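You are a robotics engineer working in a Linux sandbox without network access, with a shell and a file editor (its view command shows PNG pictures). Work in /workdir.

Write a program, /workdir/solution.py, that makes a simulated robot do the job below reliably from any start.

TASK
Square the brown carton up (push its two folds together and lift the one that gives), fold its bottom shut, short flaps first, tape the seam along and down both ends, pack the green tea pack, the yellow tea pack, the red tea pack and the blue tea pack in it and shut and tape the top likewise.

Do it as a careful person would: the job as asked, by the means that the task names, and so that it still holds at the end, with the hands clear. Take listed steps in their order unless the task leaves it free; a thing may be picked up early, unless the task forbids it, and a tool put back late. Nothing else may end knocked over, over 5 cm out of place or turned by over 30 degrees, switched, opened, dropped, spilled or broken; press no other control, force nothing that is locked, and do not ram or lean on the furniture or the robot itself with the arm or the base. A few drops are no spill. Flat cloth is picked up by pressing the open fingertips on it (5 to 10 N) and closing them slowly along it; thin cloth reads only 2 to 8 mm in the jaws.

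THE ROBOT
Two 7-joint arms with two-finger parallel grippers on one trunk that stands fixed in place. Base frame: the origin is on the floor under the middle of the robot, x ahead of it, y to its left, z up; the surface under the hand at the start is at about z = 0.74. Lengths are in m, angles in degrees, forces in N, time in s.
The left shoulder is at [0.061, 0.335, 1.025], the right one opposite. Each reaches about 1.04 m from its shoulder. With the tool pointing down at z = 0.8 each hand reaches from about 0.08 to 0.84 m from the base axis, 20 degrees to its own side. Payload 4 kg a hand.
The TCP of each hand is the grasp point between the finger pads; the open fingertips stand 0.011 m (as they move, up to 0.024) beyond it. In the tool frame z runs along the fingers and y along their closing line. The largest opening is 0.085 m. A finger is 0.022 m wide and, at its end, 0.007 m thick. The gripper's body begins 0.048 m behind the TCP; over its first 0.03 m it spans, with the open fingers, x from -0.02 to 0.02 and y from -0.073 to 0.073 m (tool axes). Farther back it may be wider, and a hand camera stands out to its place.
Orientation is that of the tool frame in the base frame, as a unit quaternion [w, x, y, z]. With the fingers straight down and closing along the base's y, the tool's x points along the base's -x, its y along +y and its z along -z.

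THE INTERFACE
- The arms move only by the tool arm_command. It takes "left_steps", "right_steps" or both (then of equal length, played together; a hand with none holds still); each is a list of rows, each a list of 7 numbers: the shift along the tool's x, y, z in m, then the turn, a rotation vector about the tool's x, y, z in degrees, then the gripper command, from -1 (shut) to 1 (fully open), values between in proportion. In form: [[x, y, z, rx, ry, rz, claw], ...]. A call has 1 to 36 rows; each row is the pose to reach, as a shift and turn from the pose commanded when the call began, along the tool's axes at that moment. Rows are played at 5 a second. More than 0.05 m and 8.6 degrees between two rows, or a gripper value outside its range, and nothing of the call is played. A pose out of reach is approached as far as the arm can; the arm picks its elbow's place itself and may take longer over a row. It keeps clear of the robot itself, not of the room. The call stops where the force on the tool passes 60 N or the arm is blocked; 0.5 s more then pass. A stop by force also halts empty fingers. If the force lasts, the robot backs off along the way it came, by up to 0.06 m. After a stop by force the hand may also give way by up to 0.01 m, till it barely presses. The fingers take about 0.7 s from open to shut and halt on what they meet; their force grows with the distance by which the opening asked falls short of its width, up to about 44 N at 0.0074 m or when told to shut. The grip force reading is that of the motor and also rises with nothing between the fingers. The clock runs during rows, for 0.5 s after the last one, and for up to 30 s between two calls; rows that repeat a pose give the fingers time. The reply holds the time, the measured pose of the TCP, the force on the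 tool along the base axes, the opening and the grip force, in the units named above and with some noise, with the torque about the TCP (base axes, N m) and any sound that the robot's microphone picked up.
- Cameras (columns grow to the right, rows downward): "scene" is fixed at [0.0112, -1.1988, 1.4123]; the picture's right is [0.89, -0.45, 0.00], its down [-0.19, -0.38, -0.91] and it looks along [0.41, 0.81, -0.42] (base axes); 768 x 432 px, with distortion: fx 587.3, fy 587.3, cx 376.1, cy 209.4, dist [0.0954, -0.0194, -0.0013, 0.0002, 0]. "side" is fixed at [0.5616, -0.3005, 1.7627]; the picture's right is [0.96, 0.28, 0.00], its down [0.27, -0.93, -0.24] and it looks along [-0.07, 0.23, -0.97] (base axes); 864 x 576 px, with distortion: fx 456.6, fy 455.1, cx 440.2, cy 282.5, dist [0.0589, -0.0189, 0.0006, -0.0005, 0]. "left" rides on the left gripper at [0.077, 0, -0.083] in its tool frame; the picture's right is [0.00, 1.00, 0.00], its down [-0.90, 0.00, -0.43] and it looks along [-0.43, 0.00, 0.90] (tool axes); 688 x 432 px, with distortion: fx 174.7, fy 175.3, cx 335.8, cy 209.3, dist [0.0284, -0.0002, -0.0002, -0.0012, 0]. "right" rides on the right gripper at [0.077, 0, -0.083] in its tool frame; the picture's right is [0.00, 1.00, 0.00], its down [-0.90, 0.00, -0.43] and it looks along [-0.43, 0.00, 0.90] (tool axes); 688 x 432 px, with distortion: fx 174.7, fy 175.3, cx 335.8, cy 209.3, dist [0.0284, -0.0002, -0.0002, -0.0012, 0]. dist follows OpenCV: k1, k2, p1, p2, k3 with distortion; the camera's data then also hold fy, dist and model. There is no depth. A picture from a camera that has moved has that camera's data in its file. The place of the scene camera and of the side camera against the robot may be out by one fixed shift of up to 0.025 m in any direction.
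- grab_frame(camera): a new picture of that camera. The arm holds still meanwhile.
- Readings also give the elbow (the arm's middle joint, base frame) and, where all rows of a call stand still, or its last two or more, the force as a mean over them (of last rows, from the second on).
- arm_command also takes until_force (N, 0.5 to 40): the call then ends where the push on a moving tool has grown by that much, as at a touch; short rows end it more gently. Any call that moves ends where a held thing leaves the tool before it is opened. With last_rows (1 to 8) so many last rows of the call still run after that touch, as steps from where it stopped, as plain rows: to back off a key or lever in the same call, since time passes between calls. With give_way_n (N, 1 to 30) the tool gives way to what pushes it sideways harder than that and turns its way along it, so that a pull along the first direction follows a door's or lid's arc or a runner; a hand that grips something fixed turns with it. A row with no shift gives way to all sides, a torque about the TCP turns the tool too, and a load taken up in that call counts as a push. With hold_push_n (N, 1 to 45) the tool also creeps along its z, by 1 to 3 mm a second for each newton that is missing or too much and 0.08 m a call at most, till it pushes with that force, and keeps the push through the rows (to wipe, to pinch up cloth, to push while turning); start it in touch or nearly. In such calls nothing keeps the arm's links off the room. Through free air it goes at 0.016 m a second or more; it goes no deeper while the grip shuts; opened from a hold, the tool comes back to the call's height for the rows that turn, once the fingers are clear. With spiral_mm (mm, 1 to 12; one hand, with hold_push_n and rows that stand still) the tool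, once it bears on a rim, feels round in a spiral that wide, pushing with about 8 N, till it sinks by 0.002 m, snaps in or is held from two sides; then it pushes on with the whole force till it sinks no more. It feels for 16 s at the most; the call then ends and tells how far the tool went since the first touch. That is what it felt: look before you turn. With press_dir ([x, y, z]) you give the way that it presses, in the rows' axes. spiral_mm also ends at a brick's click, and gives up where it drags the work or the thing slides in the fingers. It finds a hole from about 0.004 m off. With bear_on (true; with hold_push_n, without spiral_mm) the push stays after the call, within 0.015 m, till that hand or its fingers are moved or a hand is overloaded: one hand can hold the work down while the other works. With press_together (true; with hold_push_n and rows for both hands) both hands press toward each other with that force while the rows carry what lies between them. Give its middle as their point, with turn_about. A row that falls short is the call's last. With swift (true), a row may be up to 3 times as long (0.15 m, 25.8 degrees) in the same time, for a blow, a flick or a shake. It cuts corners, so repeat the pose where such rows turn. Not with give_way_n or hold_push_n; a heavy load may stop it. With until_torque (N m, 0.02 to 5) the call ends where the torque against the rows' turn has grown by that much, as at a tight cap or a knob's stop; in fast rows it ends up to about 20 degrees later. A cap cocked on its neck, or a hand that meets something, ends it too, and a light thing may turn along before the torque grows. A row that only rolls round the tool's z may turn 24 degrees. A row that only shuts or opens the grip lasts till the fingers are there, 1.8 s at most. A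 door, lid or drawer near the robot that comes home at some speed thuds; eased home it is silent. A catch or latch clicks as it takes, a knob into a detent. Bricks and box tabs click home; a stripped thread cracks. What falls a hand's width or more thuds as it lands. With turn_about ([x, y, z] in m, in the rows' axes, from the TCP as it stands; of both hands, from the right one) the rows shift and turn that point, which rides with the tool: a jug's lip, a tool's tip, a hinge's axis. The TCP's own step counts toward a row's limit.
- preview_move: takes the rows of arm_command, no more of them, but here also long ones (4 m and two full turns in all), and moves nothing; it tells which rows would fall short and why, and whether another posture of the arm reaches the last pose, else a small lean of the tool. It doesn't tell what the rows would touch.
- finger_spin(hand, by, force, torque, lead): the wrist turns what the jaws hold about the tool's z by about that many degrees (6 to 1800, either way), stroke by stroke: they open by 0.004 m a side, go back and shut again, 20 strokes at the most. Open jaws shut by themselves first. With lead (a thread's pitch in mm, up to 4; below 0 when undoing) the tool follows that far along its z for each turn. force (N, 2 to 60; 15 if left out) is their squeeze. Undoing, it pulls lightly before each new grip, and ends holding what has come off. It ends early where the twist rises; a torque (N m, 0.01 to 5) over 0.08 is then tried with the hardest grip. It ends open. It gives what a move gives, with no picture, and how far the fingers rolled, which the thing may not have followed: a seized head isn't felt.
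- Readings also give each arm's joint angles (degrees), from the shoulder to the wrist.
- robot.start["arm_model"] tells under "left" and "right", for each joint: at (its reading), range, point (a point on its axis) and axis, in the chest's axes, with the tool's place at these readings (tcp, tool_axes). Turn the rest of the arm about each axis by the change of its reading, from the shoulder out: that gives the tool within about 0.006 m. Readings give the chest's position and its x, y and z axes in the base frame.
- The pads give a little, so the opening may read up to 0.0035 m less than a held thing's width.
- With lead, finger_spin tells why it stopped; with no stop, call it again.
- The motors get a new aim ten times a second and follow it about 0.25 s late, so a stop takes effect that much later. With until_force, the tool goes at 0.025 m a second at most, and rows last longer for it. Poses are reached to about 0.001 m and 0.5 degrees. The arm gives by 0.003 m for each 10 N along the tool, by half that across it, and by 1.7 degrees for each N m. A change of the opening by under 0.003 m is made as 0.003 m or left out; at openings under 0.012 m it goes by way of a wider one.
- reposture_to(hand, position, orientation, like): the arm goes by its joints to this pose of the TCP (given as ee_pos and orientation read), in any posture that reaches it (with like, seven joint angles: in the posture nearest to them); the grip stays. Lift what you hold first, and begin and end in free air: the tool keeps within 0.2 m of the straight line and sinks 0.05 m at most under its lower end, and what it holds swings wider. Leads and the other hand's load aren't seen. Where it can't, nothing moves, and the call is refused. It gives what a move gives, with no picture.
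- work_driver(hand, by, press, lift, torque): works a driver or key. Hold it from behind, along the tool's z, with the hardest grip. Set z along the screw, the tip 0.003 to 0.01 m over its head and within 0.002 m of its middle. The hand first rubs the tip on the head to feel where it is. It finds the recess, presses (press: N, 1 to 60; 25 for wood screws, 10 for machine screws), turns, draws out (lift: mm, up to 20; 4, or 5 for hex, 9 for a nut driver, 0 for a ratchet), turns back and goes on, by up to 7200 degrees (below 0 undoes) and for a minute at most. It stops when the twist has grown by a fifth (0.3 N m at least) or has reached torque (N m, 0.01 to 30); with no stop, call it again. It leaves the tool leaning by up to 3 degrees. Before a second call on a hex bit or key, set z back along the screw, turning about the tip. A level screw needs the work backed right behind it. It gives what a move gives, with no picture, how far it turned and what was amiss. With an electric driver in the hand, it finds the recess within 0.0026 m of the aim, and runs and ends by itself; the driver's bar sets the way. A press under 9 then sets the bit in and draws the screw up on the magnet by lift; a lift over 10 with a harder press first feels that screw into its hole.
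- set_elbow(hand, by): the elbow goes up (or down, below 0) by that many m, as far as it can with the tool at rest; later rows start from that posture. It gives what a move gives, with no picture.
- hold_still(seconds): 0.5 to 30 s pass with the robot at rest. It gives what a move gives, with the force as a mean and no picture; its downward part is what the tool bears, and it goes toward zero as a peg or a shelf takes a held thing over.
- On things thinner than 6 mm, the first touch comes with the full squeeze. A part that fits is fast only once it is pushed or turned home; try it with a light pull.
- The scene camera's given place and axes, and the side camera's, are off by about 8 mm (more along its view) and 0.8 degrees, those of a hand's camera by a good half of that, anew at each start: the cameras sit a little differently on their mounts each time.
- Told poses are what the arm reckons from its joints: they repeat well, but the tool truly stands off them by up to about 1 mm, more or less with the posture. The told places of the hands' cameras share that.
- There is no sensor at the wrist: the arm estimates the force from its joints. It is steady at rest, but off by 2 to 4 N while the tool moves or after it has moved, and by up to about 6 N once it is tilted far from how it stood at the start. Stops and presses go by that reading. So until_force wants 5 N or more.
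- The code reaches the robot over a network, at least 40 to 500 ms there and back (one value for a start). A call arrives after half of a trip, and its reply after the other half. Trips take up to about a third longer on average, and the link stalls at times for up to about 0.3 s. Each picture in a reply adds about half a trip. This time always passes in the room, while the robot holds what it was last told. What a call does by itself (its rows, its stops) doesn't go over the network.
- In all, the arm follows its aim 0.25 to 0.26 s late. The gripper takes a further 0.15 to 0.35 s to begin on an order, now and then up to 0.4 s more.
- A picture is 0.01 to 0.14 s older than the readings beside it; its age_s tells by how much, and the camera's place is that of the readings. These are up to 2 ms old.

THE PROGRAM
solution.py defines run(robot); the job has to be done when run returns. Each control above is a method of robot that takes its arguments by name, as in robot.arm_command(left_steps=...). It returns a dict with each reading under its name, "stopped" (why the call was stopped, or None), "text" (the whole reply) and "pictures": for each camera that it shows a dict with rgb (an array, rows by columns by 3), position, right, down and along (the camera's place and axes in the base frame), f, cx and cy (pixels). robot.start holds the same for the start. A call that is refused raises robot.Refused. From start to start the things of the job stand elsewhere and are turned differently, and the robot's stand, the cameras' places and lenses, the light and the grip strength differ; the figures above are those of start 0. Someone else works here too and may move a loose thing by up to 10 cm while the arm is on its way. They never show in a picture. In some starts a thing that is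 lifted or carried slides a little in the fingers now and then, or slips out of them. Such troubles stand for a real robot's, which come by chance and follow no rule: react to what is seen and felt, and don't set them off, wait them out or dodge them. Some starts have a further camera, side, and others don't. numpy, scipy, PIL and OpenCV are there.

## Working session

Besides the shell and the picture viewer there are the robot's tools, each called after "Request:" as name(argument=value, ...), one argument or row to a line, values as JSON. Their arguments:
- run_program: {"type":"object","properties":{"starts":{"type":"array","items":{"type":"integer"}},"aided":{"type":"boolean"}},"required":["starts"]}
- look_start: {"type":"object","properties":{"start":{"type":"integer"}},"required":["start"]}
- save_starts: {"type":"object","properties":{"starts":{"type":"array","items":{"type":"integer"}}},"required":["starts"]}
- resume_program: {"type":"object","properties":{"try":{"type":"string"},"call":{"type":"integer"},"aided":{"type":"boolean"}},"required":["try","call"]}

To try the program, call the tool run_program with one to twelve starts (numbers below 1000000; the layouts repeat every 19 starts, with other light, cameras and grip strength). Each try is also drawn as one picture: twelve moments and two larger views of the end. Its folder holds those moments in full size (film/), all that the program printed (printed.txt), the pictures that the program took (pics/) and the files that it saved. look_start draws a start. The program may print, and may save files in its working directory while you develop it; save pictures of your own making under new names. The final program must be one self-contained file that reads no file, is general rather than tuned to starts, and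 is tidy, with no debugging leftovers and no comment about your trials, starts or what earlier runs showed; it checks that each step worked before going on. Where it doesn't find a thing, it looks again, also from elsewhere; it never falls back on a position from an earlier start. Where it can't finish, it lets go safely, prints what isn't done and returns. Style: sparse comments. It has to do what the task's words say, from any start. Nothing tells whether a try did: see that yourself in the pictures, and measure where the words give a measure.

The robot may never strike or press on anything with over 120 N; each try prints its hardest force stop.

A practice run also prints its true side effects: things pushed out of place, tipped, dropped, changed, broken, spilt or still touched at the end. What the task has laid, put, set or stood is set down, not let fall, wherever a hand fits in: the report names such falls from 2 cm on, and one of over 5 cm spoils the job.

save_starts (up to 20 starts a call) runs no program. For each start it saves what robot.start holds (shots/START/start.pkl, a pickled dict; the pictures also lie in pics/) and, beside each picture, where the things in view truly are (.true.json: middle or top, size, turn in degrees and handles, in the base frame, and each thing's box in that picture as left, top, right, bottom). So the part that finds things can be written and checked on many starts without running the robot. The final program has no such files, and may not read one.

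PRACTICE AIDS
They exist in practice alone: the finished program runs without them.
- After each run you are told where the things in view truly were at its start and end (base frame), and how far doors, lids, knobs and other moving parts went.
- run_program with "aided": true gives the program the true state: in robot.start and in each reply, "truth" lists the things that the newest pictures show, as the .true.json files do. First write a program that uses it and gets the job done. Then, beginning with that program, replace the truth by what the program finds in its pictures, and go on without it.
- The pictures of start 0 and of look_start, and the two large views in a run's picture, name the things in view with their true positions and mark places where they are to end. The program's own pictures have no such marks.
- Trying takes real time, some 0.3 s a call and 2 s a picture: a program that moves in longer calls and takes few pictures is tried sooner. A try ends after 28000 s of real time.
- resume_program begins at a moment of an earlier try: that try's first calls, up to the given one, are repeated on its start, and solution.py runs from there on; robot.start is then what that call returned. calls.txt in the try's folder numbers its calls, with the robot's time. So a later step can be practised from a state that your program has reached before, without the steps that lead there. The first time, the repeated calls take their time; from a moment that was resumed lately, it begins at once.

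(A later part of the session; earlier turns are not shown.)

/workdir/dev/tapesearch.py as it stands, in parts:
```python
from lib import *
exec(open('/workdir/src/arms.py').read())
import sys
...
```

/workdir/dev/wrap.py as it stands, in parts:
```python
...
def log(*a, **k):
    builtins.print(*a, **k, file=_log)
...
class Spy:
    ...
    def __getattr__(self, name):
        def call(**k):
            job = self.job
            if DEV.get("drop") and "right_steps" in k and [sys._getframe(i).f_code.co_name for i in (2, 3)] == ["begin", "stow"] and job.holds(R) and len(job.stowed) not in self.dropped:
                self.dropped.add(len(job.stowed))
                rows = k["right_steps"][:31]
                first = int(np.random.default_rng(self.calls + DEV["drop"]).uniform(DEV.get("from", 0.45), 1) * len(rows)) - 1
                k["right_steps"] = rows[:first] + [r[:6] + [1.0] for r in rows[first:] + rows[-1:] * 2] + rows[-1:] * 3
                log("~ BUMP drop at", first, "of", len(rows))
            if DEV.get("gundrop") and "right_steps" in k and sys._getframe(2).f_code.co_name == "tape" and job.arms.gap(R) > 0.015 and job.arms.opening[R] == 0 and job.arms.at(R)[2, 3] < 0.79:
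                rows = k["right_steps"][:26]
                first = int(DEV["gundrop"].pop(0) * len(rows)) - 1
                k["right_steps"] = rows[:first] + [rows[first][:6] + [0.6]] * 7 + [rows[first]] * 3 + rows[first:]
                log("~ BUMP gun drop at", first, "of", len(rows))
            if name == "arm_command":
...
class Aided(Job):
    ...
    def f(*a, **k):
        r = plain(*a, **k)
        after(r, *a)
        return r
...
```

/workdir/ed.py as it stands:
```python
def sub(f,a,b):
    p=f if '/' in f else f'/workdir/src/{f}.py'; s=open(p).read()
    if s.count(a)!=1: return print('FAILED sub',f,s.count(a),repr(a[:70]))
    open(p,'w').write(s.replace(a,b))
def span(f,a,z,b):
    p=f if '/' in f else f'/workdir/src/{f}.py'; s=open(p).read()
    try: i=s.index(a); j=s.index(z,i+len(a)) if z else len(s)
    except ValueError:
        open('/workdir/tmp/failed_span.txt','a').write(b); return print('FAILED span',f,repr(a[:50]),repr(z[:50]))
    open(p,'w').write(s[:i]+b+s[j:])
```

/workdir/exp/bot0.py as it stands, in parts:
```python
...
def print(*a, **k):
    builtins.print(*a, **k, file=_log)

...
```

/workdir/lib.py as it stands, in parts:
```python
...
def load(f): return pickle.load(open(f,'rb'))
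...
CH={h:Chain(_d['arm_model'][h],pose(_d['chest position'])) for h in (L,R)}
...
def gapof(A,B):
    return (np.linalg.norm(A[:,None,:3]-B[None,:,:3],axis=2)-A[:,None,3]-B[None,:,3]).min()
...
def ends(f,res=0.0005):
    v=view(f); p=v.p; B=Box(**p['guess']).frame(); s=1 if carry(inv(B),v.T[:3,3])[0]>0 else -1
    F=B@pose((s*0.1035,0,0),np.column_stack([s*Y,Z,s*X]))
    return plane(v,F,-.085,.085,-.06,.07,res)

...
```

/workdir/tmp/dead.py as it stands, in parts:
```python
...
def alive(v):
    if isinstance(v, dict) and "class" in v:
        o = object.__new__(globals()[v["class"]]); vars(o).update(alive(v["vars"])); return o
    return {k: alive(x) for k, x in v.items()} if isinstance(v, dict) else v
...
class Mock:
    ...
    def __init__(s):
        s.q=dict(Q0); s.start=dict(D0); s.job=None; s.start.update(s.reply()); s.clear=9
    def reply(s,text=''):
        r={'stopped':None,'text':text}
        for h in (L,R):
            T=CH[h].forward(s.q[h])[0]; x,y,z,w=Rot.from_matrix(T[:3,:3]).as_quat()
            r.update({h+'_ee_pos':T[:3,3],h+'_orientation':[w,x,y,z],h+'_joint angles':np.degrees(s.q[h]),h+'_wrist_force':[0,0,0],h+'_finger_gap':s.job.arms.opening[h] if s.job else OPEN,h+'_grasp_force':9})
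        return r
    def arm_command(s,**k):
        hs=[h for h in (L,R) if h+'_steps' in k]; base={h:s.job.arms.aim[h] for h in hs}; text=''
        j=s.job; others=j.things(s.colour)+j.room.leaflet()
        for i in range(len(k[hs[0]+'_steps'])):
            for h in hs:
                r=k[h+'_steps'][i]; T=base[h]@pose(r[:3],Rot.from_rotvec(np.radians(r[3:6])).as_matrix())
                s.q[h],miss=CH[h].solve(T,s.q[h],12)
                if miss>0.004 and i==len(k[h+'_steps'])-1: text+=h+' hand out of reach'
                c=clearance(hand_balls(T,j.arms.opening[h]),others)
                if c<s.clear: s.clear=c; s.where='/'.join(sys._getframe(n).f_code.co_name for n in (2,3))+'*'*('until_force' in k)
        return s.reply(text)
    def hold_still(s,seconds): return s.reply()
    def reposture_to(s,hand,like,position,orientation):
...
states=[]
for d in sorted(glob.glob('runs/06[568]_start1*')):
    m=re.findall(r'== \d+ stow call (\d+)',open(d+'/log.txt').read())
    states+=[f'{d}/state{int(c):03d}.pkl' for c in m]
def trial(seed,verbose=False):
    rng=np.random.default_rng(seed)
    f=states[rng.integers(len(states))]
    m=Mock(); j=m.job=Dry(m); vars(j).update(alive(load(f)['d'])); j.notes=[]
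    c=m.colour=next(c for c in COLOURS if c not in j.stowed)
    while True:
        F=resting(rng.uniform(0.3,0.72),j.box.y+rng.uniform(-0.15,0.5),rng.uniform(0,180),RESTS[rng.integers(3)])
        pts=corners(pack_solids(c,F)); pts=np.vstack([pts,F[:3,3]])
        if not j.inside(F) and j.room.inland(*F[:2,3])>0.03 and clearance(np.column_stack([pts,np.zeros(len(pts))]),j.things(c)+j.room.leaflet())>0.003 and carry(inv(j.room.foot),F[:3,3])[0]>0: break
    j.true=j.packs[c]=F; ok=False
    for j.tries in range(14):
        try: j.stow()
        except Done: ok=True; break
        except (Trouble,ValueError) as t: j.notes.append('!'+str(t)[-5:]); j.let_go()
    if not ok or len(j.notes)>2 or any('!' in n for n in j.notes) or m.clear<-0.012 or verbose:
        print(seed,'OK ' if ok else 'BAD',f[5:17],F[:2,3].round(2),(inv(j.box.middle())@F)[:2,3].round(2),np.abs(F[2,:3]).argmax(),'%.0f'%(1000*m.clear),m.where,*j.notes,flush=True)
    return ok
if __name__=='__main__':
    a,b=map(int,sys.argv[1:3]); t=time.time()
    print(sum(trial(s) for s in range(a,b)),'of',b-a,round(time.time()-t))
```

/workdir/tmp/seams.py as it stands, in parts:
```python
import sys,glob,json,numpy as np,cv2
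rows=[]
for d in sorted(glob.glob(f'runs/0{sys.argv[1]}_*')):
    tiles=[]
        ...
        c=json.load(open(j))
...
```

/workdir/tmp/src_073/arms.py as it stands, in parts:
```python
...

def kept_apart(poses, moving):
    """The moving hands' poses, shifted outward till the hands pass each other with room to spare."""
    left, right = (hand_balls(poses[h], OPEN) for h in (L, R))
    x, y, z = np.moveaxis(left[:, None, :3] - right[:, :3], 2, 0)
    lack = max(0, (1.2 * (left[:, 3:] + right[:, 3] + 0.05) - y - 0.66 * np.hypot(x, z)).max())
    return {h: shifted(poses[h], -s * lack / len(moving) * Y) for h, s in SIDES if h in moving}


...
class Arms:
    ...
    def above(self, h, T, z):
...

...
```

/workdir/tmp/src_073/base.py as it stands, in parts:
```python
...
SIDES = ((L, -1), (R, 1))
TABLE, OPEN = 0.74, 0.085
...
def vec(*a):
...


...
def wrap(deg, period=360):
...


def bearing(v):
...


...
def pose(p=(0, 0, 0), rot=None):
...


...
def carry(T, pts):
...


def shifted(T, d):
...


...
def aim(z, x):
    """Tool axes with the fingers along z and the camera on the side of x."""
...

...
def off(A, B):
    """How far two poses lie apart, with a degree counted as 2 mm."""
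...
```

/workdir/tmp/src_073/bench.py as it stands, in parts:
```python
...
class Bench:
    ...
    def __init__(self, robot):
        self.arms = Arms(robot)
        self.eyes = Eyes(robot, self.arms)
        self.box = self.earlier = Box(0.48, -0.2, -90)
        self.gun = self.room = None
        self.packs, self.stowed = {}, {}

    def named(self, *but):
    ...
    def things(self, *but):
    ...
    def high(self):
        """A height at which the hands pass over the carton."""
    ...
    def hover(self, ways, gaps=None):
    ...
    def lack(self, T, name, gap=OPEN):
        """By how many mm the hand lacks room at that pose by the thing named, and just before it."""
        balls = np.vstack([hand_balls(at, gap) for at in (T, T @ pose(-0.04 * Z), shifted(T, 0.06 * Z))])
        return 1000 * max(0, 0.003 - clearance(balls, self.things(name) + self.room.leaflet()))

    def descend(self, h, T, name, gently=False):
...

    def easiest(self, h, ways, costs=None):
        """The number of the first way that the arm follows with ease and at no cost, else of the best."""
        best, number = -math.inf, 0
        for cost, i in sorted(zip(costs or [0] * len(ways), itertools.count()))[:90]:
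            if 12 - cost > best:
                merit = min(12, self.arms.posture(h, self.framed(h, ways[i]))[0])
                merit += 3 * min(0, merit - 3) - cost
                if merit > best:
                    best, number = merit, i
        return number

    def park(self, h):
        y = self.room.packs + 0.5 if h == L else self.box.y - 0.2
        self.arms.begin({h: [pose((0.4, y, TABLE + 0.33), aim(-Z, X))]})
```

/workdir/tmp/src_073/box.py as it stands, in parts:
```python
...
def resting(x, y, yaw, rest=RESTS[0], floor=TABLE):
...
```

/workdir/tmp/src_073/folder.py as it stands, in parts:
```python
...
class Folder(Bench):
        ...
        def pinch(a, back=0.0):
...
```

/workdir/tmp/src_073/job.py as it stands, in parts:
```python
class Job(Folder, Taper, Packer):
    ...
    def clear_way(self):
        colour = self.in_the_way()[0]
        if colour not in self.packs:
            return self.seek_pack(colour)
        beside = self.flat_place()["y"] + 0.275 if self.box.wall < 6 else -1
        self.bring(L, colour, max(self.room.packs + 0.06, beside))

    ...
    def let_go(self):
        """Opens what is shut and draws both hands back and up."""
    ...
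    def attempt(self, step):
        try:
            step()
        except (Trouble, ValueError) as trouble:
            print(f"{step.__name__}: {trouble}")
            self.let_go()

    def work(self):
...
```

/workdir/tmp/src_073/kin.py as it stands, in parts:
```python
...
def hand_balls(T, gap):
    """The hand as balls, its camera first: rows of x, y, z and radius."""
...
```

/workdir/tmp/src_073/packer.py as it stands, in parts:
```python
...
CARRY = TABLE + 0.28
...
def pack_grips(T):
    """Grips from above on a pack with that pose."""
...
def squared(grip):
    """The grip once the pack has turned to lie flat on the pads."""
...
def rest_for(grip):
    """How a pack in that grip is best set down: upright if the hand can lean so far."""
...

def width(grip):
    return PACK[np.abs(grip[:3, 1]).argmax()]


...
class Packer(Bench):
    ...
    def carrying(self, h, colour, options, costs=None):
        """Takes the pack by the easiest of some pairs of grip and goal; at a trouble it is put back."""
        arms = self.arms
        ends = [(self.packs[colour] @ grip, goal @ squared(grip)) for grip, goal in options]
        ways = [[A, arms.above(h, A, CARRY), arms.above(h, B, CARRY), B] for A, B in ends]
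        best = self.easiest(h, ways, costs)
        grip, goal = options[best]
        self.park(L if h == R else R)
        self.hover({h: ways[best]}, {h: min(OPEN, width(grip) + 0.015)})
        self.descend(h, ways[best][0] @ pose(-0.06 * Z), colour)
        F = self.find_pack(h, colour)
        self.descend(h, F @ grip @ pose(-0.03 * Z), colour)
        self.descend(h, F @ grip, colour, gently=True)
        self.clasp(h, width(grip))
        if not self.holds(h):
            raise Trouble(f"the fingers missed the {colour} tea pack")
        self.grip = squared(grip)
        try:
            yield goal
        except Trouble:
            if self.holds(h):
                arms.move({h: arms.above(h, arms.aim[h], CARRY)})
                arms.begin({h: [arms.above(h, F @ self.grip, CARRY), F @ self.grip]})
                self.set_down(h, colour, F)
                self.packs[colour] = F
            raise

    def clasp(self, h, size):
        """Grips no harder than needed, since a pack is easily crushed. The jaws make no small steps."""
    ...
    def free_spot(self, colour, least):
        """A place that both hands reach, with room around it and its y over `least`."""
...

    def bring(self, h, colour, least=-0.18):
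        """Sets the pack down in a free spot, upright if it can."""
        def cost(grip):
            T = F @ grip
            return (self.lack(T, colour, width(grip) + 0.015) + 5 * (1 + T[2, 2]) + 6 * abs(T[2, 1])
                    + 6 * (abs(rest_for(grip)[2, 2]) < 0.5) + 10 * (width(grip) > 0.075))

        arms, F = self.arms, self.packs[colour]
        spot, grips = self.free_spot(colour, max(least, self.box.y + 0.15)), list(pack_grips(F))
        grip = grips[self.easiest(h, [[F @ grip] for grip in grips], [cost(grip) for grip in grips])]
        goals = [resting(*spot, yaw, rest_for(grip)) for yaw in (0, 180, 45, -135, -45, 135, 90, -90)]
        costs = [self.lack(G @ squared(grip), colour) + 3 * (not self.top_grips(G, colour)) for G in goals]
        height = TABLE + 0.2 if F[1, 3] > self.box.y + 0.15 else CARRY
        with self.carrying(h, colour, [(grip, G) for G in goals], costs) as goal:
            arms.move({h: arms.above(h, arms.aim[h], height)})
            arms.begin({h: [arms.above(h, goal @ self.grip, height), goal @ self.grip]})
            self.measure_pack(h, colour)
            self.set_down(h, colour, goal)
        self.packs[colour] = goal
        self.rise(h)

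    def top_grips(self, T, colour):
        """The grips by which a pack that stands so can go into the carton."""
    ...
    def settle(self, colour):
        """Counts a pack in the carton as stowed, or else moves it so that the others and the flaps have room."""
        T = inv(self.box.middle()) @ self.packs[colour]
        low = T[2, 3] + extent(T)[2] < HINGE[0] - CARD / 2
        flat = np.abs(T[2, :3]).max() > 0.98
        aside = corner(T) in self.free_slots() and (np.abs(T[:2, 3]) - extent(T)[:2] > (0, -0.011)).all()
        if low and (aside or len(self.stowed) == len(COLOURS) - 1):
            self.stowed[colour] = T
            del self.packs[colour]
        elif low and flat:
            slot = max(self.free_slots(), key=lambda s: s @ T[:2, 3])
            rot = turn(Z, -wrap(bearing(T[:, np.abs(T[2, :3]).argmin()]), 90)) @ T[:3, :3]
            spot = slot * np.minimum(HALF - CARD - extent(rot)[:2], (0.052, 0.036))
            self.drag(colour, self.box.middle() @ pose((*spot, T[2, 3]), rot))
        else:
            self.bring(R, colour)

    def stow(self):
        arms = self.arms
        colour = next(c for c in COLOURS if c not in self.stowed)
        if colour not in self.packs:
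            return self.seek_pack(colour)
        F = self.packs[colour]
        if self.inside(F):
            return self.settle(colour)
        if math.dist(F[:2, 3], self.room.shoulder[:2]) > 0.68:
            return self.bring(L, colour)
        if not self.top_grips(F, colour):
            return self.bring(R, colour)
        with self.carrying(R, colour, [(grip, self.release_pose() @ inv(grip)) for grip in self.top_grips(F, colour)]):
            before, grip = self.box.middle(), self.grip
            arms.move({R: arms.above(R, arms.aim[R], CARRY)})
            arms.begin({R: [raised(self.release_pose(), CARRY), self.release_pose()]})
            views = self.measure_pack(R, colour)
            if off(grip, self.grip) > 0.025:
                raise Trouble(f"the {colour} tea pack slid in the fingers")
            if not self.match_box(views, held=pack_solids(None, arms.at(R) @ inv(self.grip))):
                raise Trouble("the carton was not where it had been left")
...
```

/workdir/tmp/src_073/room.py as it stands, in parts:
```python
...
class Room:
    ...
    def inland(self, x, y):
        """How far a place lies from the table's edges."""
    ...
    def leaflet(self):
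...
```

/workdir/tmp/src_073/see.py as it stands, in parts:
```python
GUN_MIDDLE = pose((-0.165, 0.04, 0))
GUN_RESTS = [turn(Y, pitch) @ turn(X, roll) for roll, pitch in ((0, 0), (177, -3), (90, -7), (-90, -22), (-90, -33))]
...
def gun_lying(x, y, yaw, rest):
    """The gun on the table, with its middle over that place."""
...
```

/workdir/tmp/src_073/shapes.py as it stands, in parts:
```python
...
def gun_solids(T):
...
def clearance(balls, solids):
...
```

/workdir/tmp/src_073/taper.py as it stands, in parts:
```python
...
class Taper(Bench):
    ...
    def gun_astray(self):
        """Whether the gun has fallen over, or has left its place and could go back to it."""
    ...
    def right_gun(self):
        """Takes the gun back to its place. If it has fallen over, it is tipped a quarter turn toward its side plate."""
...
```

```bash
cd /workdir && cat > /tmp/e.py <<'E'
from ed import *
sub('src/bench.py','''        self.packs, self.stowed = {}, {}
''','''        self.packs, self.stowed, self.failures = {}, {}, []
''')
sub('src/bench.py','''        """By how many mm the hand lacks room at that pose by the thing named, and just before it."""
        balls = np.vstack([hand_balls(at, gap) for at in (T, T @ pose(-0.04 * Z), shifted(T, 0.06 * Z))])
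        return 1000 * max(0, 0.003 - clearance(balls, self.things(name) + self.room.leaflet()))
''','''        """By how many mm the hand lacks room at and before that pose by the thing named; failures there add to it."""
        balls = np.vstack([hand_balls(at, gap) for at in (T, T @ pose(-0.04 * Z), shifted(T, 0.06 * Z))])
        return (1000 * max(0, 0.003 - clearance(balls, self.things(name) + self.room.leaflet()))
                + 3 * sum(off(T, failed) < 0.04 for failed in self.failures))
''')
sub('src/bench.py','''    def easiest(self, h, ways, costs=None):
        """The number of the first way that the arm follows with ease and at no cost, else of the best."""
''','''    def rate(self, h, ways, costs=None):
        """Merit and number of the first way that the arm follows with ease and at no cost, else of the best."""
''')
sub('src/bench.py','''                    best, number = merit, i
        return number
''','''                    best, number = merit, i
        return best, number

    def easiest(self, h, ways, costs=None):
        return self.rate(h, ways, costs)[1]
''')
sub('src/packer.py','''def width(grip):
''','''def drawn_back(T):
    return T @ pose(-0.06 * Z)


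def width(grip):
''')
sub('src/packer.py','''        ways = [[A, arms.above(h, A, CARRY), arms.above(h, B, CARRY), B] for A, B in ends]
''','''        ways = [[A, drawn_back(A), arms.above(h, A, CARRY), arms.above(h, B, CARRY), B, drawn_back(B)] for A, B in ends]
''')
sub('src/packer.py','''        self.park(L if h == R else R)
        self.hover''','''        earlier, self.failures = self.failures, [*self.failures, *ends[best]]
        self.park(L if h == R else R)
        self.hover''')
sub('src/packer.py','ways[best][0] @ pose(-0.06 * Z), colour','ways[best][1], colour')
sub('src/packer.py','''                self.packs[colour] = F
            raise
''','''                self.packs[colour] = F
            raise
        self.failures = earlier
''')
span('src/packer.py','    def bring(self, h','        height = TABLE + 0.2 if','''    def best_grip(self, hands, colour, F):
        """Merit, hand and grip for taking up a pack with that pose, so that it can be set upright if possible."""
        def cost(grip):
            T = F @ grip
            return (self.lack(T, colour, width(grip) + 0.015) + 5 * (1 + T[2, 2]) + 6 * abs(T[2, 1])
                    + 6 * (abs(rest_for(grip)[2, 2]) < 0.5) + 10 * (width(grip) > 0.075))

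        grips = list(pack_grips(F))
        ways, costs = [[F @ grip, drawn_back(F @ grip)] for grip in grips], [cost(grip) for grip in grips]
        (merit, number), h = max(((self.rate(h, ways, costs), h) for h in hands), key=lambda rated: rated[0][0])
        return merit, h, grips[number]

    def bring(self, hands, colour, least=-0.18):
        """Sets the pack down in a free spot, upright or else so that the next grip can right it."""
        def cost(G):
            ahead = 3 * (not self.top_grips(G, colour)) if abs(G[2, 2]) > 0.5 else 12 - self.best_grip([L], colour, G)[0]
            return self.lack(G @ squared(grip), colour) + ahead

        arms, F = self.arms, self.packs[colour]
        spot = self.free_spot(colour, max(least, self.box.y + 0.15))
        _, h, grip = self.best_grip(hands, colour, F)
        goals = [resting(*spot, yaw, rest_for(grip)) for yaw in (0, 180, 45, -135, -45, 135, 90, -90)]
''')
sub('src/packer.py','[(grip, G) for G in goals], costs) as goal','[(grip, G) for G in goals], [cost(G) for G in goals]) as goal')
sub('src/packer.py','''            self.bring(R, colour)

''','''            self.bring([R], colour)

''')
sub('src/packer.py','return self.bring(L, colour)','return self.bring([L], colour)')
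sub('src/packer.py','return self.bring(R, colour)','return self.bring([R, L] if F[1, 3] > self.box.y + 0.1 else [R], colour)')
sub('src/job.py','self.bring(L, colour,','self.bring([L], colour,')
E
cat ed.py; PYTHONPATH=. python3 /tmp/e.py && sed -n '/def best_grip/,/def top_grips/p' src/packer.py
cat >> tmp/dead.py <<'E'
E
sed -i "s/    a,b=map(int,sys.argv\[1:3\]); t=time.time()/    seeds=eval(sys.argv[1]); t=time.time()/; s/print(sum(trial(s) for s in range(a,b)),'of',b-a,/print(sum(trial(s,len(sys.argv)>2) for s in seeds),'of',len(seeds),/" tmp/dead.py
export OMP_NUM_THREADS=1 OPENBLAS_NUM_THREADS=1
(timeout 500 ./py tmp/dead.py 7,15,37,38,47,52,55,59,72,80,81 v > tmp/d0.txt 2>&1 & timeout 500 ./py tmp/dead.py 88,90,93,95,97,99,110,112,119,120,123 v > tmp/d1.txt 2>&1; wait); cat tmp/d0.txt tmp/d1.txt | cut -c1-200
```

```text
def sub(f,a,b):
    p=f if '/' in f else f'/workdir/src/{f}.py'; s=open(p).read()
    if s.count(a)!=1: return print('FAILED sub',f,s.count(a),repr(a[:70]))
    open(p,'w').write(s.replace(a,b))
def span(f,a,z,b):
    p=f if '/' in f else f'/workdir/src/{f}.py'; s=open(p).read()
    try: i=s.index(a); j=s.index(z,i+len(a)) if z else len(s)
    except ValueError:
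        open('/workdir/tmp/failed_span.txt','a').write(b); return print('FAILED span',f,repr(a[:50]),repr(z[:50]))
    open(p,'w').write(s[:i]+b+s[j:])
    def best_grip(self, hands, colour, F):
        """Merit, hand and grip for taking up a pack with that pose, so that it can be set upright if possible."""
        def cost(grip):
            T = F @ grip
            return (self.lack(T, colour, width(grip) + 0.015) + 5 * (1 + T[2, 2]) + 6 * abs(T[2, 1])
                    + 6 * (abs(rest_for(grip)[2, 2]) < 0.5) + 10 * (width(grip) > 0.075))

        grips = list(pack_grips(F))
        ways, costs = [[F @ grip, drawn_back(F @ grip)] for grip in grips], [cost(grip) for grip in grips]
        (merit, number), h = max(((self.rate(h, ways, costs), h) for h in hands), key=lambda rated: rated[0][0])
        return merit, h, grips[number]

    def bring(self, hands, colour, least=-0.18):
        """Sets the pack down in a free spot, upright or else so that the next grip can right it."""
        def cost(G):
            ahead = 3 * (not self.top_grips(G, colour)) if abs(G[2, 2]) > 0.5 else 12 - self.best_grip([L], colour, G)[0]
            return self.lack(G @ squared(grip), colour) + ahead

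        arms, F = self.arms, self.packs[colour]
        spot = self.free_spot(colour, max(least, self.box.y + 0.15))
        _, h, grip = self.best_grip(hands, colour, F)
        goals = [resting(*spot, yaw, rest_for(grip)) for yaw in (0, 180, 45, -135, -45, 135, 90, -90)]
        height = TABLE + 0.2 if F[1, 3] > self.box.y + 0.15 else CARRY
        with self.carrying(h, colour, [(grip, G) for G in goals], [cost(G) for G in goals]) as goal:
            arms.move({h: arms.above(h, arms.aim[h], height)})
            arms.begin({h: [arms.above(h, goal @ self.grip, height), goal @ self.grip]})
            self.measure_pack(h, colour)
            self.set_down(h, colour, goal)
        self.packs[colour] = goal
        self.rise(h)

    def top_grips(self, T, colour):
7 OK  068_start119 [ 0.63 -0.02] [-0.17  0.13] 0 4 move/descend r0 l2
15 OK  068_start119 [ 0.64 -0.1 ] [-0.1   0.15] 0 4 move/descend r0 l2
37 OK  065_start102 [ 0.58 -0.33] [0.08 0.16] 0 19 move/descend* r2
38 OK  065_start104 [ 0.69 -0.33] [0.09 0.22] 0 19 move/grip r0 l2
47 OK  065_start101 [ 0.62 -0.05] [-0.18  0.17] 0 13 move/descend r0 l2
52 OK  068_start119 [0.54 0.01] [-0.19  0.03] 1 0 move/set_down* r1 l2
55 OK  068_start119 [ 0.67 -0.18] [-0.02  0.18] 0 3 move/descend r0 l2
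59 OK  068_start115 [ 0.65 -0.36] [0.05 0.17] 1 10 move/descend* r1 r2
72 OK  068_start119 [0.54 0.18] [-0.36  0.  ] 1 0 move/set_down* l1 l2
80 OK  068_start118 [ 0.61 -0.25] [0.03 0.14] 0 12 move/descend r0 l2
81 OK  065_start100 [0.49 0.01] [-0.18 -0.02] 0 12 move/descend l2
11 of 11 112
88 OK  066_start110 [0.42 0.1 ] [-0.44 -0.08] 0 -7 move/descend* l2
90 OK  066_start111 [ 0.59 -0.31] [0.04 0.17] 0 5 move/grip r2
93 OK  068_start119 [ 0.53 -0.02] [-0.15  0.02] 0 3 move/descend l2
95 OK  066_start108 [ 0.47 -0.02] [-0.16  0.02] 0 13 move/descend l2
97 OK  065_start102 [ 0.48 -0.04] [-0.19  0.03] 0 3 move/grip r2
99 OK  068_start119 [0.54 0.01] [-0.19  0.03] 1 0 move/set_down* r1 l2
110 OK  066_start110 [ 0.52 -0.03] [-0.32  0.04] 0 13 move/descend l2
112 OK  065_start103 [ 0.33 -0.03] [-0.16 -0.13] 1 0 move/set_down l2
119 OK  066_start108 [0.61 0.2 ] [-0.4   0.12] 0 16 move/descend l0 l2
120 OK  065_start105 [ 0.54 -0.03] [-0.23  0.08] 0 14 move/descend l2
123 OK  065_start100 [0.37 0.21] [-0.36 -0.16] 1 0 move/set_down* l2
11 of 11 65
```

```bash
cd /workdir && cat > /tmp/e.py <<'E'
from ed import *
sub('tmp/dead.py','''        return s.reply(text)
''','''            if i%3==0:
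                g=gapof(CH[L].balls(s.q[L]),CH[R].balls(s.q[R]))
                if g<s.apart: s.apart=g
        return s.reply(text)
''')
sub('tmp/dead.py','s.clear=9','s.clear=s.apart=9')
sub('tmp/dead.py','or m.clear<-0.012 or','or m.clear<-0.012 or m.apart<0.03 or')
sub('tmp/dead.py','m.where,*j.notes',"m.where,'arms %.0f'%(1000*m.apart),*j.notes")
E
PYTHONPATH=. python3 /tmp/e.py
export OMP_NUM_THREADS=1 OPENBLAS_NUM_THREADS=1
(timeout 560 ./py tmp/dead.py 'range(140,290)' > tmp/d0.txt 2>&1 & timeout 560 ./py tmp/dead.py 'range(300,450)' > tmp/d1.txt 2>&1; wait); cat tmp/d0.txt tmp/d1.txt | cut -c1-200
```

```text
316 OK  065_start100 [0.43 0.19] [-0.36 -0.11] 0 -3 move/set_down arms -9 r2
```

```bash
cd /workdir && cat src/taper.py
```

```text
GUN_GRIP = pose((-0.183, 0.031, 0.004), turn(Y, -30) @ aim(-Z, X))
END, TOP = HALF[0] + CARD / 2 + ROLLER, LID + ROLLER

# The roller's x, y and z by the seam, whose x points away from the robot; the gun's lean; its push along x and z.
READY = (0.03, -0.13, 0.035, 25, 0, 0)
TO_FAR_END = [READY, (0.06, -0.11, 0.085, 15, 0, 0), (0.1, 0, 0.09, 10, 0, 0), (END + 0.015, 0, 0.08, 5, 0, 0),
              (END + 0.012, 0, 0.002, 0, 0, 0)]
UP_FAR_END = [(END, 0, 0.002, 0, -9.5, 0), (END, 0, 0.046, 0, -9.5, 0), (END + 0.004, 0, 0.048, 0, 0, 0),
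              (END + 0.003, 0, TOP + 0.013, 0, 0, 0), (0.085, 0, TOP + 0.011, -2, 0, 0)]
FAR_HALF = [(0.085, 0, TOP, -2, 0, -5), (0.045, 0, TOP, -6, 0, -5), (0, 0, TOP, -10, 0, -5)]
NEAR_HALF = [(-0.04, 0, TOP, 15, 0, -5), (-0.08, 0, TOP, 40, 0, -8), (-0.097, 0, TOP, 44, 0, -8),
             (-0.1, 0, TOP + 0.005, 46, 0, 0)]
TO_NEAR_END = [(-END - 0.007, 0, TOP + 0.003, 47, 0, 0), (-END - 0.006, 0, 0.044, 48, 0, 0)]
DOWN_NEAR_END = [(-END, 0, 0.042, 48, 10, 0), (-END, 0, -0.004, 48, 11.5, 0)]
CUT = [(-END, 0, -0.004, 25, 8, 0), (-END - 0.02, 0, 0.005, 28, 0, 0), (-END - 0.02, -0.13, 0.03, 25, 0, 0), READY]


def taping(row, grip, strength=30):
    """The tool pose for a row; the hand goes as far beyond it as the arm and jaws of that strength give."""
    *roller, lean, push_x, push_z = row
    T = pose(roller, turn(Y, -lean) @ np.column_stack([-Z, X, -Y])) @ grip
    force = vec(push_x, 0, push_z)
    shift, twist = (np.interp(strength, (21, 44), give) for give in ((0.00045, 0.00065), (5.3, 3.7)))
    torque = np.cross(roller - T[:3, 3], force)[1]
    return pose(T[:3, 3] + force * (shift, 0, 0.001), turn(Y, twist * torque) @ T[:3, :3])


class Taper(Bench):
    """The steps with the tape gun."""

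    gun_grip, strength = GUN_GRIP, 30

    def seam(self):
        return self.box.middle() @ level(0, 0, 0, 180)

    def along_seam(self, rows):
        return [self.seam() @ taping(row, self.gun_grip, self.strength) for row in rows]

    def seek_gun(self):
        for shift in (0, -0.1):
            gun, score = sweep_gun(self.look_around(shift=shift), GUN_RESTS, self.things("gun"))
            if score > GUN_SEEN:
                self.gun = gun
                return
        raise Trouble("the tape gun is not to be seen")

    def find_gun(self):
        views, others = self.eyes.look(R), self.things("gun")
        gun, score = fit_gun(views, self.gun, others=others)
        if score < 1.6 * GUN_SEEN:
            gun, score = fit_gun(views, self.gun, 0.12, 30, others)
        self.gun = gun if score > GUN_SEEN else None
        if self.gun is None:
            raise Trouble("the tape gun is not where it was")

    def gun_way(self, gun, height=0.05):
        """From a place of the gun on the table to where it is held ready; it is carried low, clear of the edge."""
        def low(T):
            return shifted(T, (TABLE + height - corners(gun_solids(T @ inv(self.gun_grip)))[:, 2].min()) * Z)

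        rest, ready = gun @ self.gun_grip, self.along_seam([READY])[0]
        y = ready[1, 3] - 0.06
        between = pose((np.clip(self.room.edge(y) + 0.14, 0.4, 0.48), y, TABLE + 0.22), blend(rest, ready, 0.6)[:3, :3])
        return [rest, *map(low, [rest, *stepped([rest, between, ready], 0.1, 25)]), ready]

    def take_gun(self, plan):
        """Grips the gun at the start of the way that `plan` gives."""
        arms = self.arms
        for _ in range(4):
            before, way = self.gun, plan()
            back = arms.above(R, way[0] @ pose(-0.12 * Z), 0)
            arms.begin({R: [arms.above(R, back, self.high()), back] + way}, {R: 0.06})
            self.descend(R, back, "gun")
            self.find_gun()
            if off(before, self.gun) < 0.03:
                break
        way = plan()
        self.descend(R, way[0] @ pose(-0.05 * Z), "gun")
        self.descend(R, way[0], "gun", gently=True)
        arms.grip({R: 0})
        if not 0.017 < arms.gap(R) < 0.036:
            raise Trouble("the fingers missed the tape gun")
        self.strength = arms.squeeze(R)
        return way

    def holds_gun(self):
        return self.arms.gap(R) > 0.012

    def measure_gun(self):
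        """Looks how the gun sits in the fingers; true if that is plain to see."""
        views, tool = self.eyes.look(R), self.arms.at(R)
        gun, score = fit_held_gun(views, tool @ inv(self.gun_grip), tool)
        if score > GUN_SEEN:
            self.gun_grip = inv(gun) @ tool
        return score > GUN_SEEN

    def check_gun(self, begun=False):
        """A strip that is begun is laid to its end, however the gun sits."""
        plain = self.measure_gun()
        shift, angle = apart(self.gun_grip, GUN_GRIP)
        if not self.holds_gun():
            raise Trouble("the tape gun slipped out of the fingers")
        if not begun and (not plain or shift > 0.016 or angle > 13):
            raise Trouble("the tape gun slid in the fingers")

    def lay_gun(self):
        """Puts the gun back where it lay at first."""
        arms, self.gun = self.arms, self.room.gun
        if self.holds_gun():
            way = self.gun_way(self.gun, 0.05 if self.measure_gun() else 0.15)[:0:-1]
            gun = arms.aim[R] @ inv(self.gun_grip)
            if (inv(self.seam()) @ gun)[1, 3] > -0.12:
                clear = shifted(arms.aim[R], max(0, self.high() - 0.06 - gun[2, 3]) * Z)
                way = [clear, raised(way[0], clear[2, 3]), *way]
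            arms.move({R: way}, slack=0.05)
        self.release_gun()

    def release_gun(self):
        arms = self.arms
        plain = self.holds_gun() and self.measure_gun()
        rest = self.gun @ self.gun_grip
        if plain:
            arms.move({R: [shifted(rest, 0.05 * Z), shifted(rest, 0.01 * Z)]})
        if self.holds_gun():
            arms.move({R: shifted(rest, -0.003 * Z)}, until_force=7)
        if not plain or not self.holds_gun():
            self.gun = None
        arms.grip({R: 0.06})
        arms.move({R: arms.aim[R] @ pose(-0.08 * Z)}, slack=0.05)

    def gun_astray(self):
        """Whether the gun has fallen over, or has left its place and could go back to it."""
        shift, angle = apart(self.gun @ GUN_MIDDLE, self.room.gun @ GUN_MIDDLE)
        home = np.pad(corners(gun_solids(self.room.gun)), ((0, 0), (0, 1)))
        return self.gun[2, 2] < 0.99 or (shift > 0.035 or angle > 18) and clearance(home, self.things("gun")) > 0.01

    def right_gun(self):
        """Takes the gun back to its place. If it has fallen over, it is tipped a quarter turn toward its side plate."""
        def plan():
            rest = self.gun @ self.gun_grip
            return [rest, arms.above(R, rest, self.high())]

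        arms, home = self.arms, self.room.gun @ GUN_MIDDLE
        roll = 90 * round(bearing(self.gun[2, 2::-1]) / 90)
        spot = GUN_GRIP[:3, 3] * (1, 1, 0) - 0.027 * bool(roll) * X
        grips = [(pose(spot, turn(X, askew - roll) @ turn(Y, lean) @ GUN_GRIP[:3, :3]), askew, lean)
                 for askew in range(-24, 25, 12) for lean in range(-15, 61, 15)]
        grips = [g for g in grips if clearance(hand_balls(g[0], 0.06)[:1], gun_solids(np.eye(4))) > 0.003]
        costs = [self.lack(self.gun @ grip, "gun", 0.06) + 0.2 * abs(askew) + 0.1 * abs(lean)
                 for grip, askew, lean in grips]
        self.gun_grip, askew, _ = grips[self.easiest(R, [[self.gun @ g[0]] for g in grips], costs)]
        self.park(L)
        arms.move({R: self.take_gun(plan)}, 0.1)
        self.gun_grip = about(spot, X, -askew) @ self.gun_grip
        yaws, rest = range(-180, 180, 30), turn(X, roll / 3 if abs(roll) < 180 else -105)
        goals = [gun_lying(*home[:2, 3], bearing(home[:, 0]) + yaw, rest) for yaw in yaws]
        costs = [self.lack(G @ self.gun_grip, "gun", 0.06) + 0.03 * abs(yaw) + 8 * abs(sind(yaw))
                 for G, yaw in zip(goals, yaws)]
        self.gun = goals[self.easiest(R, [[G @ self.gun_grip] for G in goals], costs)]
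        self.hover({R: [self.gun @ self.gun_grip]})
        self.release_gun()
        self.gun = None
        self.rise(R)

    def stroke(self, rows, speed):
        """Rolls through the rows. Where the roller catches and prises the fingers apart, it goes on without a push."""
        arms = self.arms
        for row in rows:
            before = arms.aim[R]
            arms.move({R: self.along_seam([row])}, speed, 20)
            if arms.gap(R) > 0.03:
                arms.move({R: shifted(before, 0.012 * bool(row[5]) * Z)}, speed, 20)
                self.check_gun(begun=True)
                arms.move({R: self.along_seam([(*row[:4], 0, 0)])}, speed, 20)
            if not self.holds_gun():
                raise Trouble("the tape gun slipped out of the fingers")

    def tape(self):
        """Runs one strip up the far end, along the seam and down the near end."""
        arms = self.arms

        def hold(z):
            return self.seam() @ tool_at((-0.07, 0, LID + z), leaning(-X, 12, -1), (0.011, 0, tip(0.075)))

        def brace(z, out=0.0):
            return self.seam() @ tool_at((0.02, 0.045 + out, LID + z), leaning(Y, 45), (-0.011, 0, tip(0.075)))

        def plan():
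            strip = TO_FAR_END + UP_FAR_END + FAR_HALF + NEAR_HALF + TO_NEAR_END + DOWN_NEAR_END + CUT
            return self.gun_way(self.gun) + self.along_seam(strip) + self.gun_way(self.room.gun)[::-1]

        self.park(R)
        self.approach(lambda: {L: [hold(0), hold(0.05), brace(0.05, 0.06), brace(0)]}, {L: 0.075})
        arms.move({L: hold(0.06)})
        arms.move({L: hold(-0.018)}, 0.05)
        self.gun_grip = GUN_GRIP
        self.take_gun(plan)
        try:
            arms.move({R: self.gun_way(self.gun)[1:]})
            self.check_gun()
            arms.move({R: self.along_seam(TO_FAR_END)})
            self.check_gun()
            self.stroke(UP_FAR_END, 0.04)
            self.check_gun(begun=True)
            self.stroke(FAR_HALF, 0.05)
            arms.move({L: hold(0.03)}, 0.06)
            arms.move({L: [shifted(hold(0.05), 0.14 * self.seam()[:3, 1]), brace(0.05, 0.1)]})
            self.stroke(NEAR_HALF, 0.05)
            arms.move({L: [brace(0.05), brace(0.01)]})
            arms.move({L: [brace(-0.015), shifted(brace(-0.015), -0.004 * self.seam()[:3, 0])]}, 0.04)
            self.check_gun(begun=True)
            self.stroke(TO_NEAR_END + DOWN_NEAR_END, 0.035)
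            arms.move({R: self.along_seam(CUT)}, 0.08, 20)
            self.expect(flaps=SHUT)
        except Trouble:
            arms.move({R: shifted(arms.aim[R], 0.02 * unit(arms.at(R)[:3, 3] - arms.aim[R][:3, 3] + 0.002 * Z))})
            raise
        finally:
            self.rise(L)
            self.lay_gun()
        self.rise(R)
        self.inspect()

    def inspect(self):
        B = self.box.middle()
        self.arms.begin({L: [B @ pose((-0.12, -0.05, LID + 0.09), aim((0, 0.3, -1), -X))],
                         R: [B @ pose((0.12, 0.05, LID + 0.09), aim((0, -0.2, -1), X))]}, {L: OPEN, R: OPEN})
        views = self.eyes.look()
        self.rise()
        if not self.match_box(views) or self.box.flaps != SHUT:
            raise Trouble("the flaps did not stay shut")
        if not all(tape_shown(views, self.box)):
            raise Trouble("the tape did not stick all along")
        self.box = self.earlier = self.box.but(wall=90, taped=True)
```

```bash
cd /workdir && cat > /tmp/e.py <<'E'
from ed import *
span('src/packer.py','''        if math.dist(F[:2, 3], self.room.shoulder[:2]) > 0.68:''','''        with self.carrying(R, colour, [(grip, self.release''','''        if math.dist(F[:2, 3], self.room.shoulder[:2]) > 0.68 or not self.top_grips(F, colour):
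            return self.bring([h for h, s in ((L, 1), (R, -1)) if s * (F[1, 3] - self.box.y - 0.2) > -0.1], colour)
''')
E
PYTHONPATH=. python3 /tmp/e.py; grep -n "^SIDES" src/*.py; grep -n "def gun_lying" -A8 src/*.py
cat > tmp/deadgun.py <<'E'
from dead import *
class DryG(Job):
    def find_gun(s): s.gun=s.true
    def seek_gun(s): s.gun=s.true
    def measure_gun(s): return True
    def release_gun(s):
        G=s.gun; Job.release_gun(s)
        roll=bearing(G[2,2::-1]); M=G@GUN_MIDDLE
        s.true=gun_lying(*M[:2,3],bearing(G[:,0]),GUN_RESTS[0 if abs(roll)<45 else 3]); s.notes.append('%d/%d'%(roll,wrap(bearing(G[:,0])-bearing(s.room.gun[:,0]),360)))
gs=[]
for d in sorted(glob.glob('runs/06[568]_start1*')):
    gs+=[f'{d}/state{int(c):03d}.pkl' for c in re.findall(r'== \d+ tape call (\d+)',open(d+'/log.txt').read())]
class M2(Mock):
    def reply(s,text=''):
        r=Mock.reply(s,text); r['right_finger_gap']=max(0.025,r['right_finger_gap']); return r
def trial(seed,verbose):
    rng=np.random.default_rng(seed); f=gs[rng.integers(len(gs))]
    m=M2(); j=m.job=DryG(m); vars(j).update(alive(load(f)['d'])); j.notes=[]; m.colour='gun'
    H=j.room.gun@GUN_MIDDLE
    while True:
        k=rng.integers(5); t=rng.uniform(); p=H[:2,3]*(1-t)+t*vec(j.box.x+0.03,j.box.y-0.15)+rng.normal(0,0.06,2); yaw=rng.normal(0,60)
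        G=gun_lying(*p,bearing(H[:,0])+yaw,GUN_RESTS[k]); pts=np.vstack([carry(T,sh.points) for sh,T in gun_solids(G)])
        if j.room.inland(*p)>0.05 and clearance(np.pad(pts,((0,0),(0,1))),j.things('gun')+j.room.leaflet())>0.003: break
    j.gun=j.true=G; ok=False
    for j.tries in range(6):
        j.gun=j.true
        if not j.gun_astray(): ok=True; break
        try: j.right_gun()
        except (Trouble,ValueError) as t:
            import traceback
            j.notes.append('!'+','.join('%s:%d'%(x.name[:6],x.lineno) for x in traceback.extract_tb(t.__traceback__) if 'taper' in x.filename)[-10:]); j.let_go()
    if not ok or any('!' in n for n in j.notes) or m.clear<-0.012 or m.apart<0.03 or verbose:
        print(seed,'OK ' if ok else 'BAD',f[14:17],p.round(2),k,round(yaw),'%.0f'%(1000*m.clear),m.where,*j.notes,flush=True)
    return ok
seeds=eval(sys.argv[1]); t=time.time()
print(sum(trial(s,len(sys.argv)>2) for s in seeds),'of',len(seeds),round(time.time()-t))
E
export OMP_NUM_THREADS=1 OPENBLAS_NUM_THREADS=1
(timeout 560 ./py tmp/deadgun.py 'range(0,80)' > tmp/d0.txt 2>&1 & timeout 560 ./py tmp/dead.py '[316,*range(500,600)]' > tmp/d1.txt 2>&1; wait); cat tmp/d0.txt tmp/d1.txt | cut -c1-200
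```

```text
src/base.py:21:SIDES = ((L, -1), (R, 1))
src/see.py:157:def gun_lying(x, y, yaw, rest):
src/see.py-158-    """The gun on the table, with its middle over that place."""
src/see.py-159-    T = level(x, y, 0, yaw) @ pose(rot=rest) @ inv(GUN_MIDDLE)
src/see.py-160-    return shifted(T, (TABLE - corners(gun_solids(T))[:, 2].min()) * Z)
src/see.py-161-
src/see.py-162-
src/see.py-163-def sweep_gun(views, rests, others=()):
src/see.py-164-    T, score = best_of(fit_gun(views, gun_lying(x, y, yaw, rest), 0.08, 45, others)
src/see.py-165-                       for x, y, _ in spots(views, "red", 0.04, 5) for yaw in (0, 90, 180, 270) for rest in rests)
0 BAD 116 [ 0.64 -0.49] 3 -32 68 move/descend !,take_g:75 !,take_g:75 !,take_g:75 !,take_g:75 !,take_g:75 !,take_g:75
9 BAD 108 [ 0.47 -0.39] 4 -52 -11 move/descend* !releas:131 !releas:131 !releas:131 !releas:131 !releas:131 !releas:131
10 BAD 115 [ 0.59 -0.51] 4 -15 69 move/descend* !releas:131 !releas:131 !releas:131 !releas:131 !releas:131 !releas:131
16 OK  109 [ 0.55 -0.47] 2 109 58 move/release_gun* !,take_g:80 !,take_g:80 !,take_g:80 !,take_g:80 29/0
30 BAD 102 [ 0.38 -0.46] 1 -17 41 move/right_gun -105/-30 !releas:131 !releas:131 !releas:131 !releas:131 !releas:131
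34 BAD 101 [ 0.47 -0.36] 1 -37 1 move/descend* !releas:131 !releas:131 !releas:131 !releas:131 !releas:131 !releas:131
46 BAD 109 [ 0.49 -0.59] 4 -70 57 move/descend !releas:131 !releas:131 !releas:131 !releas:131 !releas:131 !releas:131
47 BAD 102 [ 0.33 -0.51] 3 -85 35 move/descend !releas:131 !releas:131 !releas:131 !releas:131 !releas:131 !releas:131
48 OK  102 [ 0.45 -0.34] 1 10 -6 move/descend* !releas:131 -105/0 -29/0
60 BAD 103 [ 0.66 -0.56] 1 -77 64 move/begin -105/0 !,take_g:75 !,take_g:75 !,take_g:75 !,take_g:75 !,take_g:75
72 of 80 260
101 of 101 408
```

```bash
cd /workdir && sed -n '75p;80p;131p' src/taper.py
```

```text
            self.descend(R, back, "gun")
        self.descend(R, way[0] @ pose(-0.05 * Z), "gun")
        arms.move({R: arms.aim[R] @ pose(-0.08 * Z)}, slack=0.05)
```

```bash
cd /workdir && cat > /tmp/e.py <<'E'
from ed import *
sub('src/packer.py','''def drawn_back(T):
    return T @ pose(-0.06 * Z)


''','')
sub('src/arms.py','''def kept_apart(''','''def drawn_back(T, by=0.06):
    return T @ pose(-by * Z)


def kept_apart(''')
sub('src/packer.py','''        earlier, self.failures = self.failures, [*self.failures, *ends[best]]
''','''        self.trying = ends[best]
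''')
sub('src/packer.py','''        self.failures = earlier
''','')
sub('src/bench.py','''        self.packs, self.stowed, self.failures = {}, {}, []
''','''        self.packs, self.stowed = {}, {}
        self.trying, self.failures = [], []
''')
sub('src/job.py','''        try:
            step()
''','''        self.trying = []
        try:
            step()
''')
sub('src/job.py','''{trouble}")
''','''{trouble}")
            self.failures += self.trying
''')
sub('src/packer.py','''            return self.bring([h for h, s in ((L, 1), (R, -1)) if s * (F[1, 3] - self.box.y - 0.2) > -0.1], colour)
''','''            return self.bring([h for h, s in SIDES if s * (F[1, 3] - self.box.y - 0.2) < 0.1], colour)
''')
sub('src/taper.py','''            back = arms.above(R, way[0] @ pose(-0.12 * Z), 0)
''','''            back = self.gun_outlook(way[0])
''')
sub('src/taper.py','''    def take_gun(self, plan):''','''    def gun_outlook(self, T):
        return self.arms.above(R, drawn_back(T, 0.12), 0)

    def take_gun(self, plan):''')
sub('src/taper.py','''        self.gun_grip, askew, _ = grips[self.easiest(R, [[self.gun @ g[0]] for g in grips], costs)]
''','''        ways = [[self.gun_outlook(self.gun @ grip), self.gun @ grip] for grip, *_ in grips]
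        self.gun_grip, askew, _ = grips[self.easiest(R, ways, costs)]
        self.trying = [self.gun @ self.gun_grip]
''')
sub('src/taper.py','''        self.gun = goals[self.easiest(R, [[G @ self.gun_grip] for G in goals], costs)]
        self.hover({R: [self.gun @ self.gun_grip]})
''','''        ways = [[G @ self.gun_grip, drawn_back(G @ self.gun_grip)] for G in goals]
        best = self.easiest(R, ways, costs)
        self.gun = goals[best]
        self.hover({R: ways[best]})
''')
sub('tmp/dead.py',"j.notes.append('!'+str(t)[-5:]); j.let_go()","j.notes.append('!'+str(t)[-5:]); j.failures+=j.trying; j.let_go()")
sub('tmp/deadgun.py',"[-10:]); j.let_go()","[-10:]); j.failures+=j.trying; j.let_go()")
E
PYTHONPATH=. python3 /tmp/e.py; grep -n '@ pose(-0\.[0-9]* \* Z' src/*.py | cut -c1-170
export OMP_NUM_THREADS=1 OPENBLAS_NUM_THREADS=1
(timeout 560 ./py tmp/deadgun.py 'range(0,80)' > tmp/d0.txt 2>&1 & timeout 560 ./py tmp/deadgun.py 'range(80,160)' > tmp/d1.txt 2>&1; wait); cat tmp/d0.txt tmp/d1.txt | cut -c1-200
```

```text
src/bench.py:114:        balls = np.vstack([hand_balls(at, gap) for at in (T, T @ pose(-0.04 * Z), shifted(T, 0.06 * Z))])
src/job.py:60:            arms.move({h: T @ pose(-0.05 * Z * (T[2, 3] < self.high() - 0.01)) for h, T in arms.aim.items()}, 0.08)
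src/packer.py:109:        self.descend(h, F @ grip @ pose(-0.03 * Z), colour)
src/packer.py:155:        arms.move({h: T @ pose(-0.045 * Z)}, 0.08)
src/packer.py:220:        pinches = [[T @ pose(-0.05 * Z), T] for T in pinches]
src/packer.py:222:        left_hand = [(block(0.09, 0.1, 0.3), pinch[1] @ pose(-0.18 * Z))]
src/taper.py:83:        self.descend(R, way[0] @ pose(-0.05 * Z), "gun")
src/taper.py:134:        arms.move({R: arms.aim[R] @ pose(-0.08 * Z)}, slack=0.05)
16 OK  109 [ 0.55 -0.47] 2 109 88 move/grip !,take_g:83 !,take_g:83 29/30 0/0
80 of 80 184
133 OK  109 [ 0.42 -0.58] 4 87 7 move/release_gun !,take_g:83 -29/-180 0/0
80 of 80 195
```

```bash
cd /workdir && cat > /tmp/e.py <<'E'
from ed import *
sub('src/bench.py','T @ pose(-0.04 * Z)','drawn_back(T, 0.04)')
sub('src/job.py','T @ pose(-0.05 * Z * (T[2, 3] < self.high() - 0.01))','drawn_back(T, 0.05 * (T[2, 3] < self.high() - 0.01))')
sub('src/packer.py','F @ grip @ pose(-0.03 * Z)','drawn_back(F @ grip, 0.03)')
sub('src/packer.py','T @ pose(-0.045 * Z)','drawn_back(T, 0.045)')
sub('src/packer.py','[T @ pose(-0.05 * Z), T]','[drawn_back(T, 0.05), T]')
sub('src/packer.py','pinch[1] @ pose(-0.18 * Z)','drawn_back(pinch[1], 0.18)')
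sub('src/taper.py','way[0] @ pose(-0.05 * Z)','drawn_back(way[0], 0.05)')
sub('src/taper.py','arms.aim[R] @ pose(-0.08 * Z)','drawn_back(arms.aim[R], 0.08)')
E
PYTHONPATH=. python3 /tmp/e.py; ./mk final; python3 tmp/lint.py; awk 'length>120{print FILENAME": "FNR": "length}' src/*.py; python3 tmp/seams.py 73; cp tmp/a.png tmp/s73.png; python3 tmp/seams.py 74; ./mk drop=3 from=0.1 "until=step=='fold' and box.sealed"; sed -i 's/uniform(DEV.get("from", 0.45), 1)/uniform(DEV.get("from", 0.45), DEV.get("to", 1))/' dev/wrap.py; ./mk drop=3 from=0.15 to=0.4 "until=step=='fold' and box.sealed"
```

```text
unused run
packer.py 182             ahead = 3 * (not self.top_grips(G, colour)) if abs(G[2, 2]) > 0.5 else 12 - self.best_grip([L], colour, G)[0]
src/packer.py: 182: 121
runs/073_start134 4
runs/073_start135 4
runs/073_start136 4
runs/073_start137 4
runs/073_start138 4
runs/073_start139 4
runs/074_start140 2
runs/074_start141 4
runs/074_start142 4
runs/074_start143 4
runs/074_start144 4
runs/074_start146 4
```

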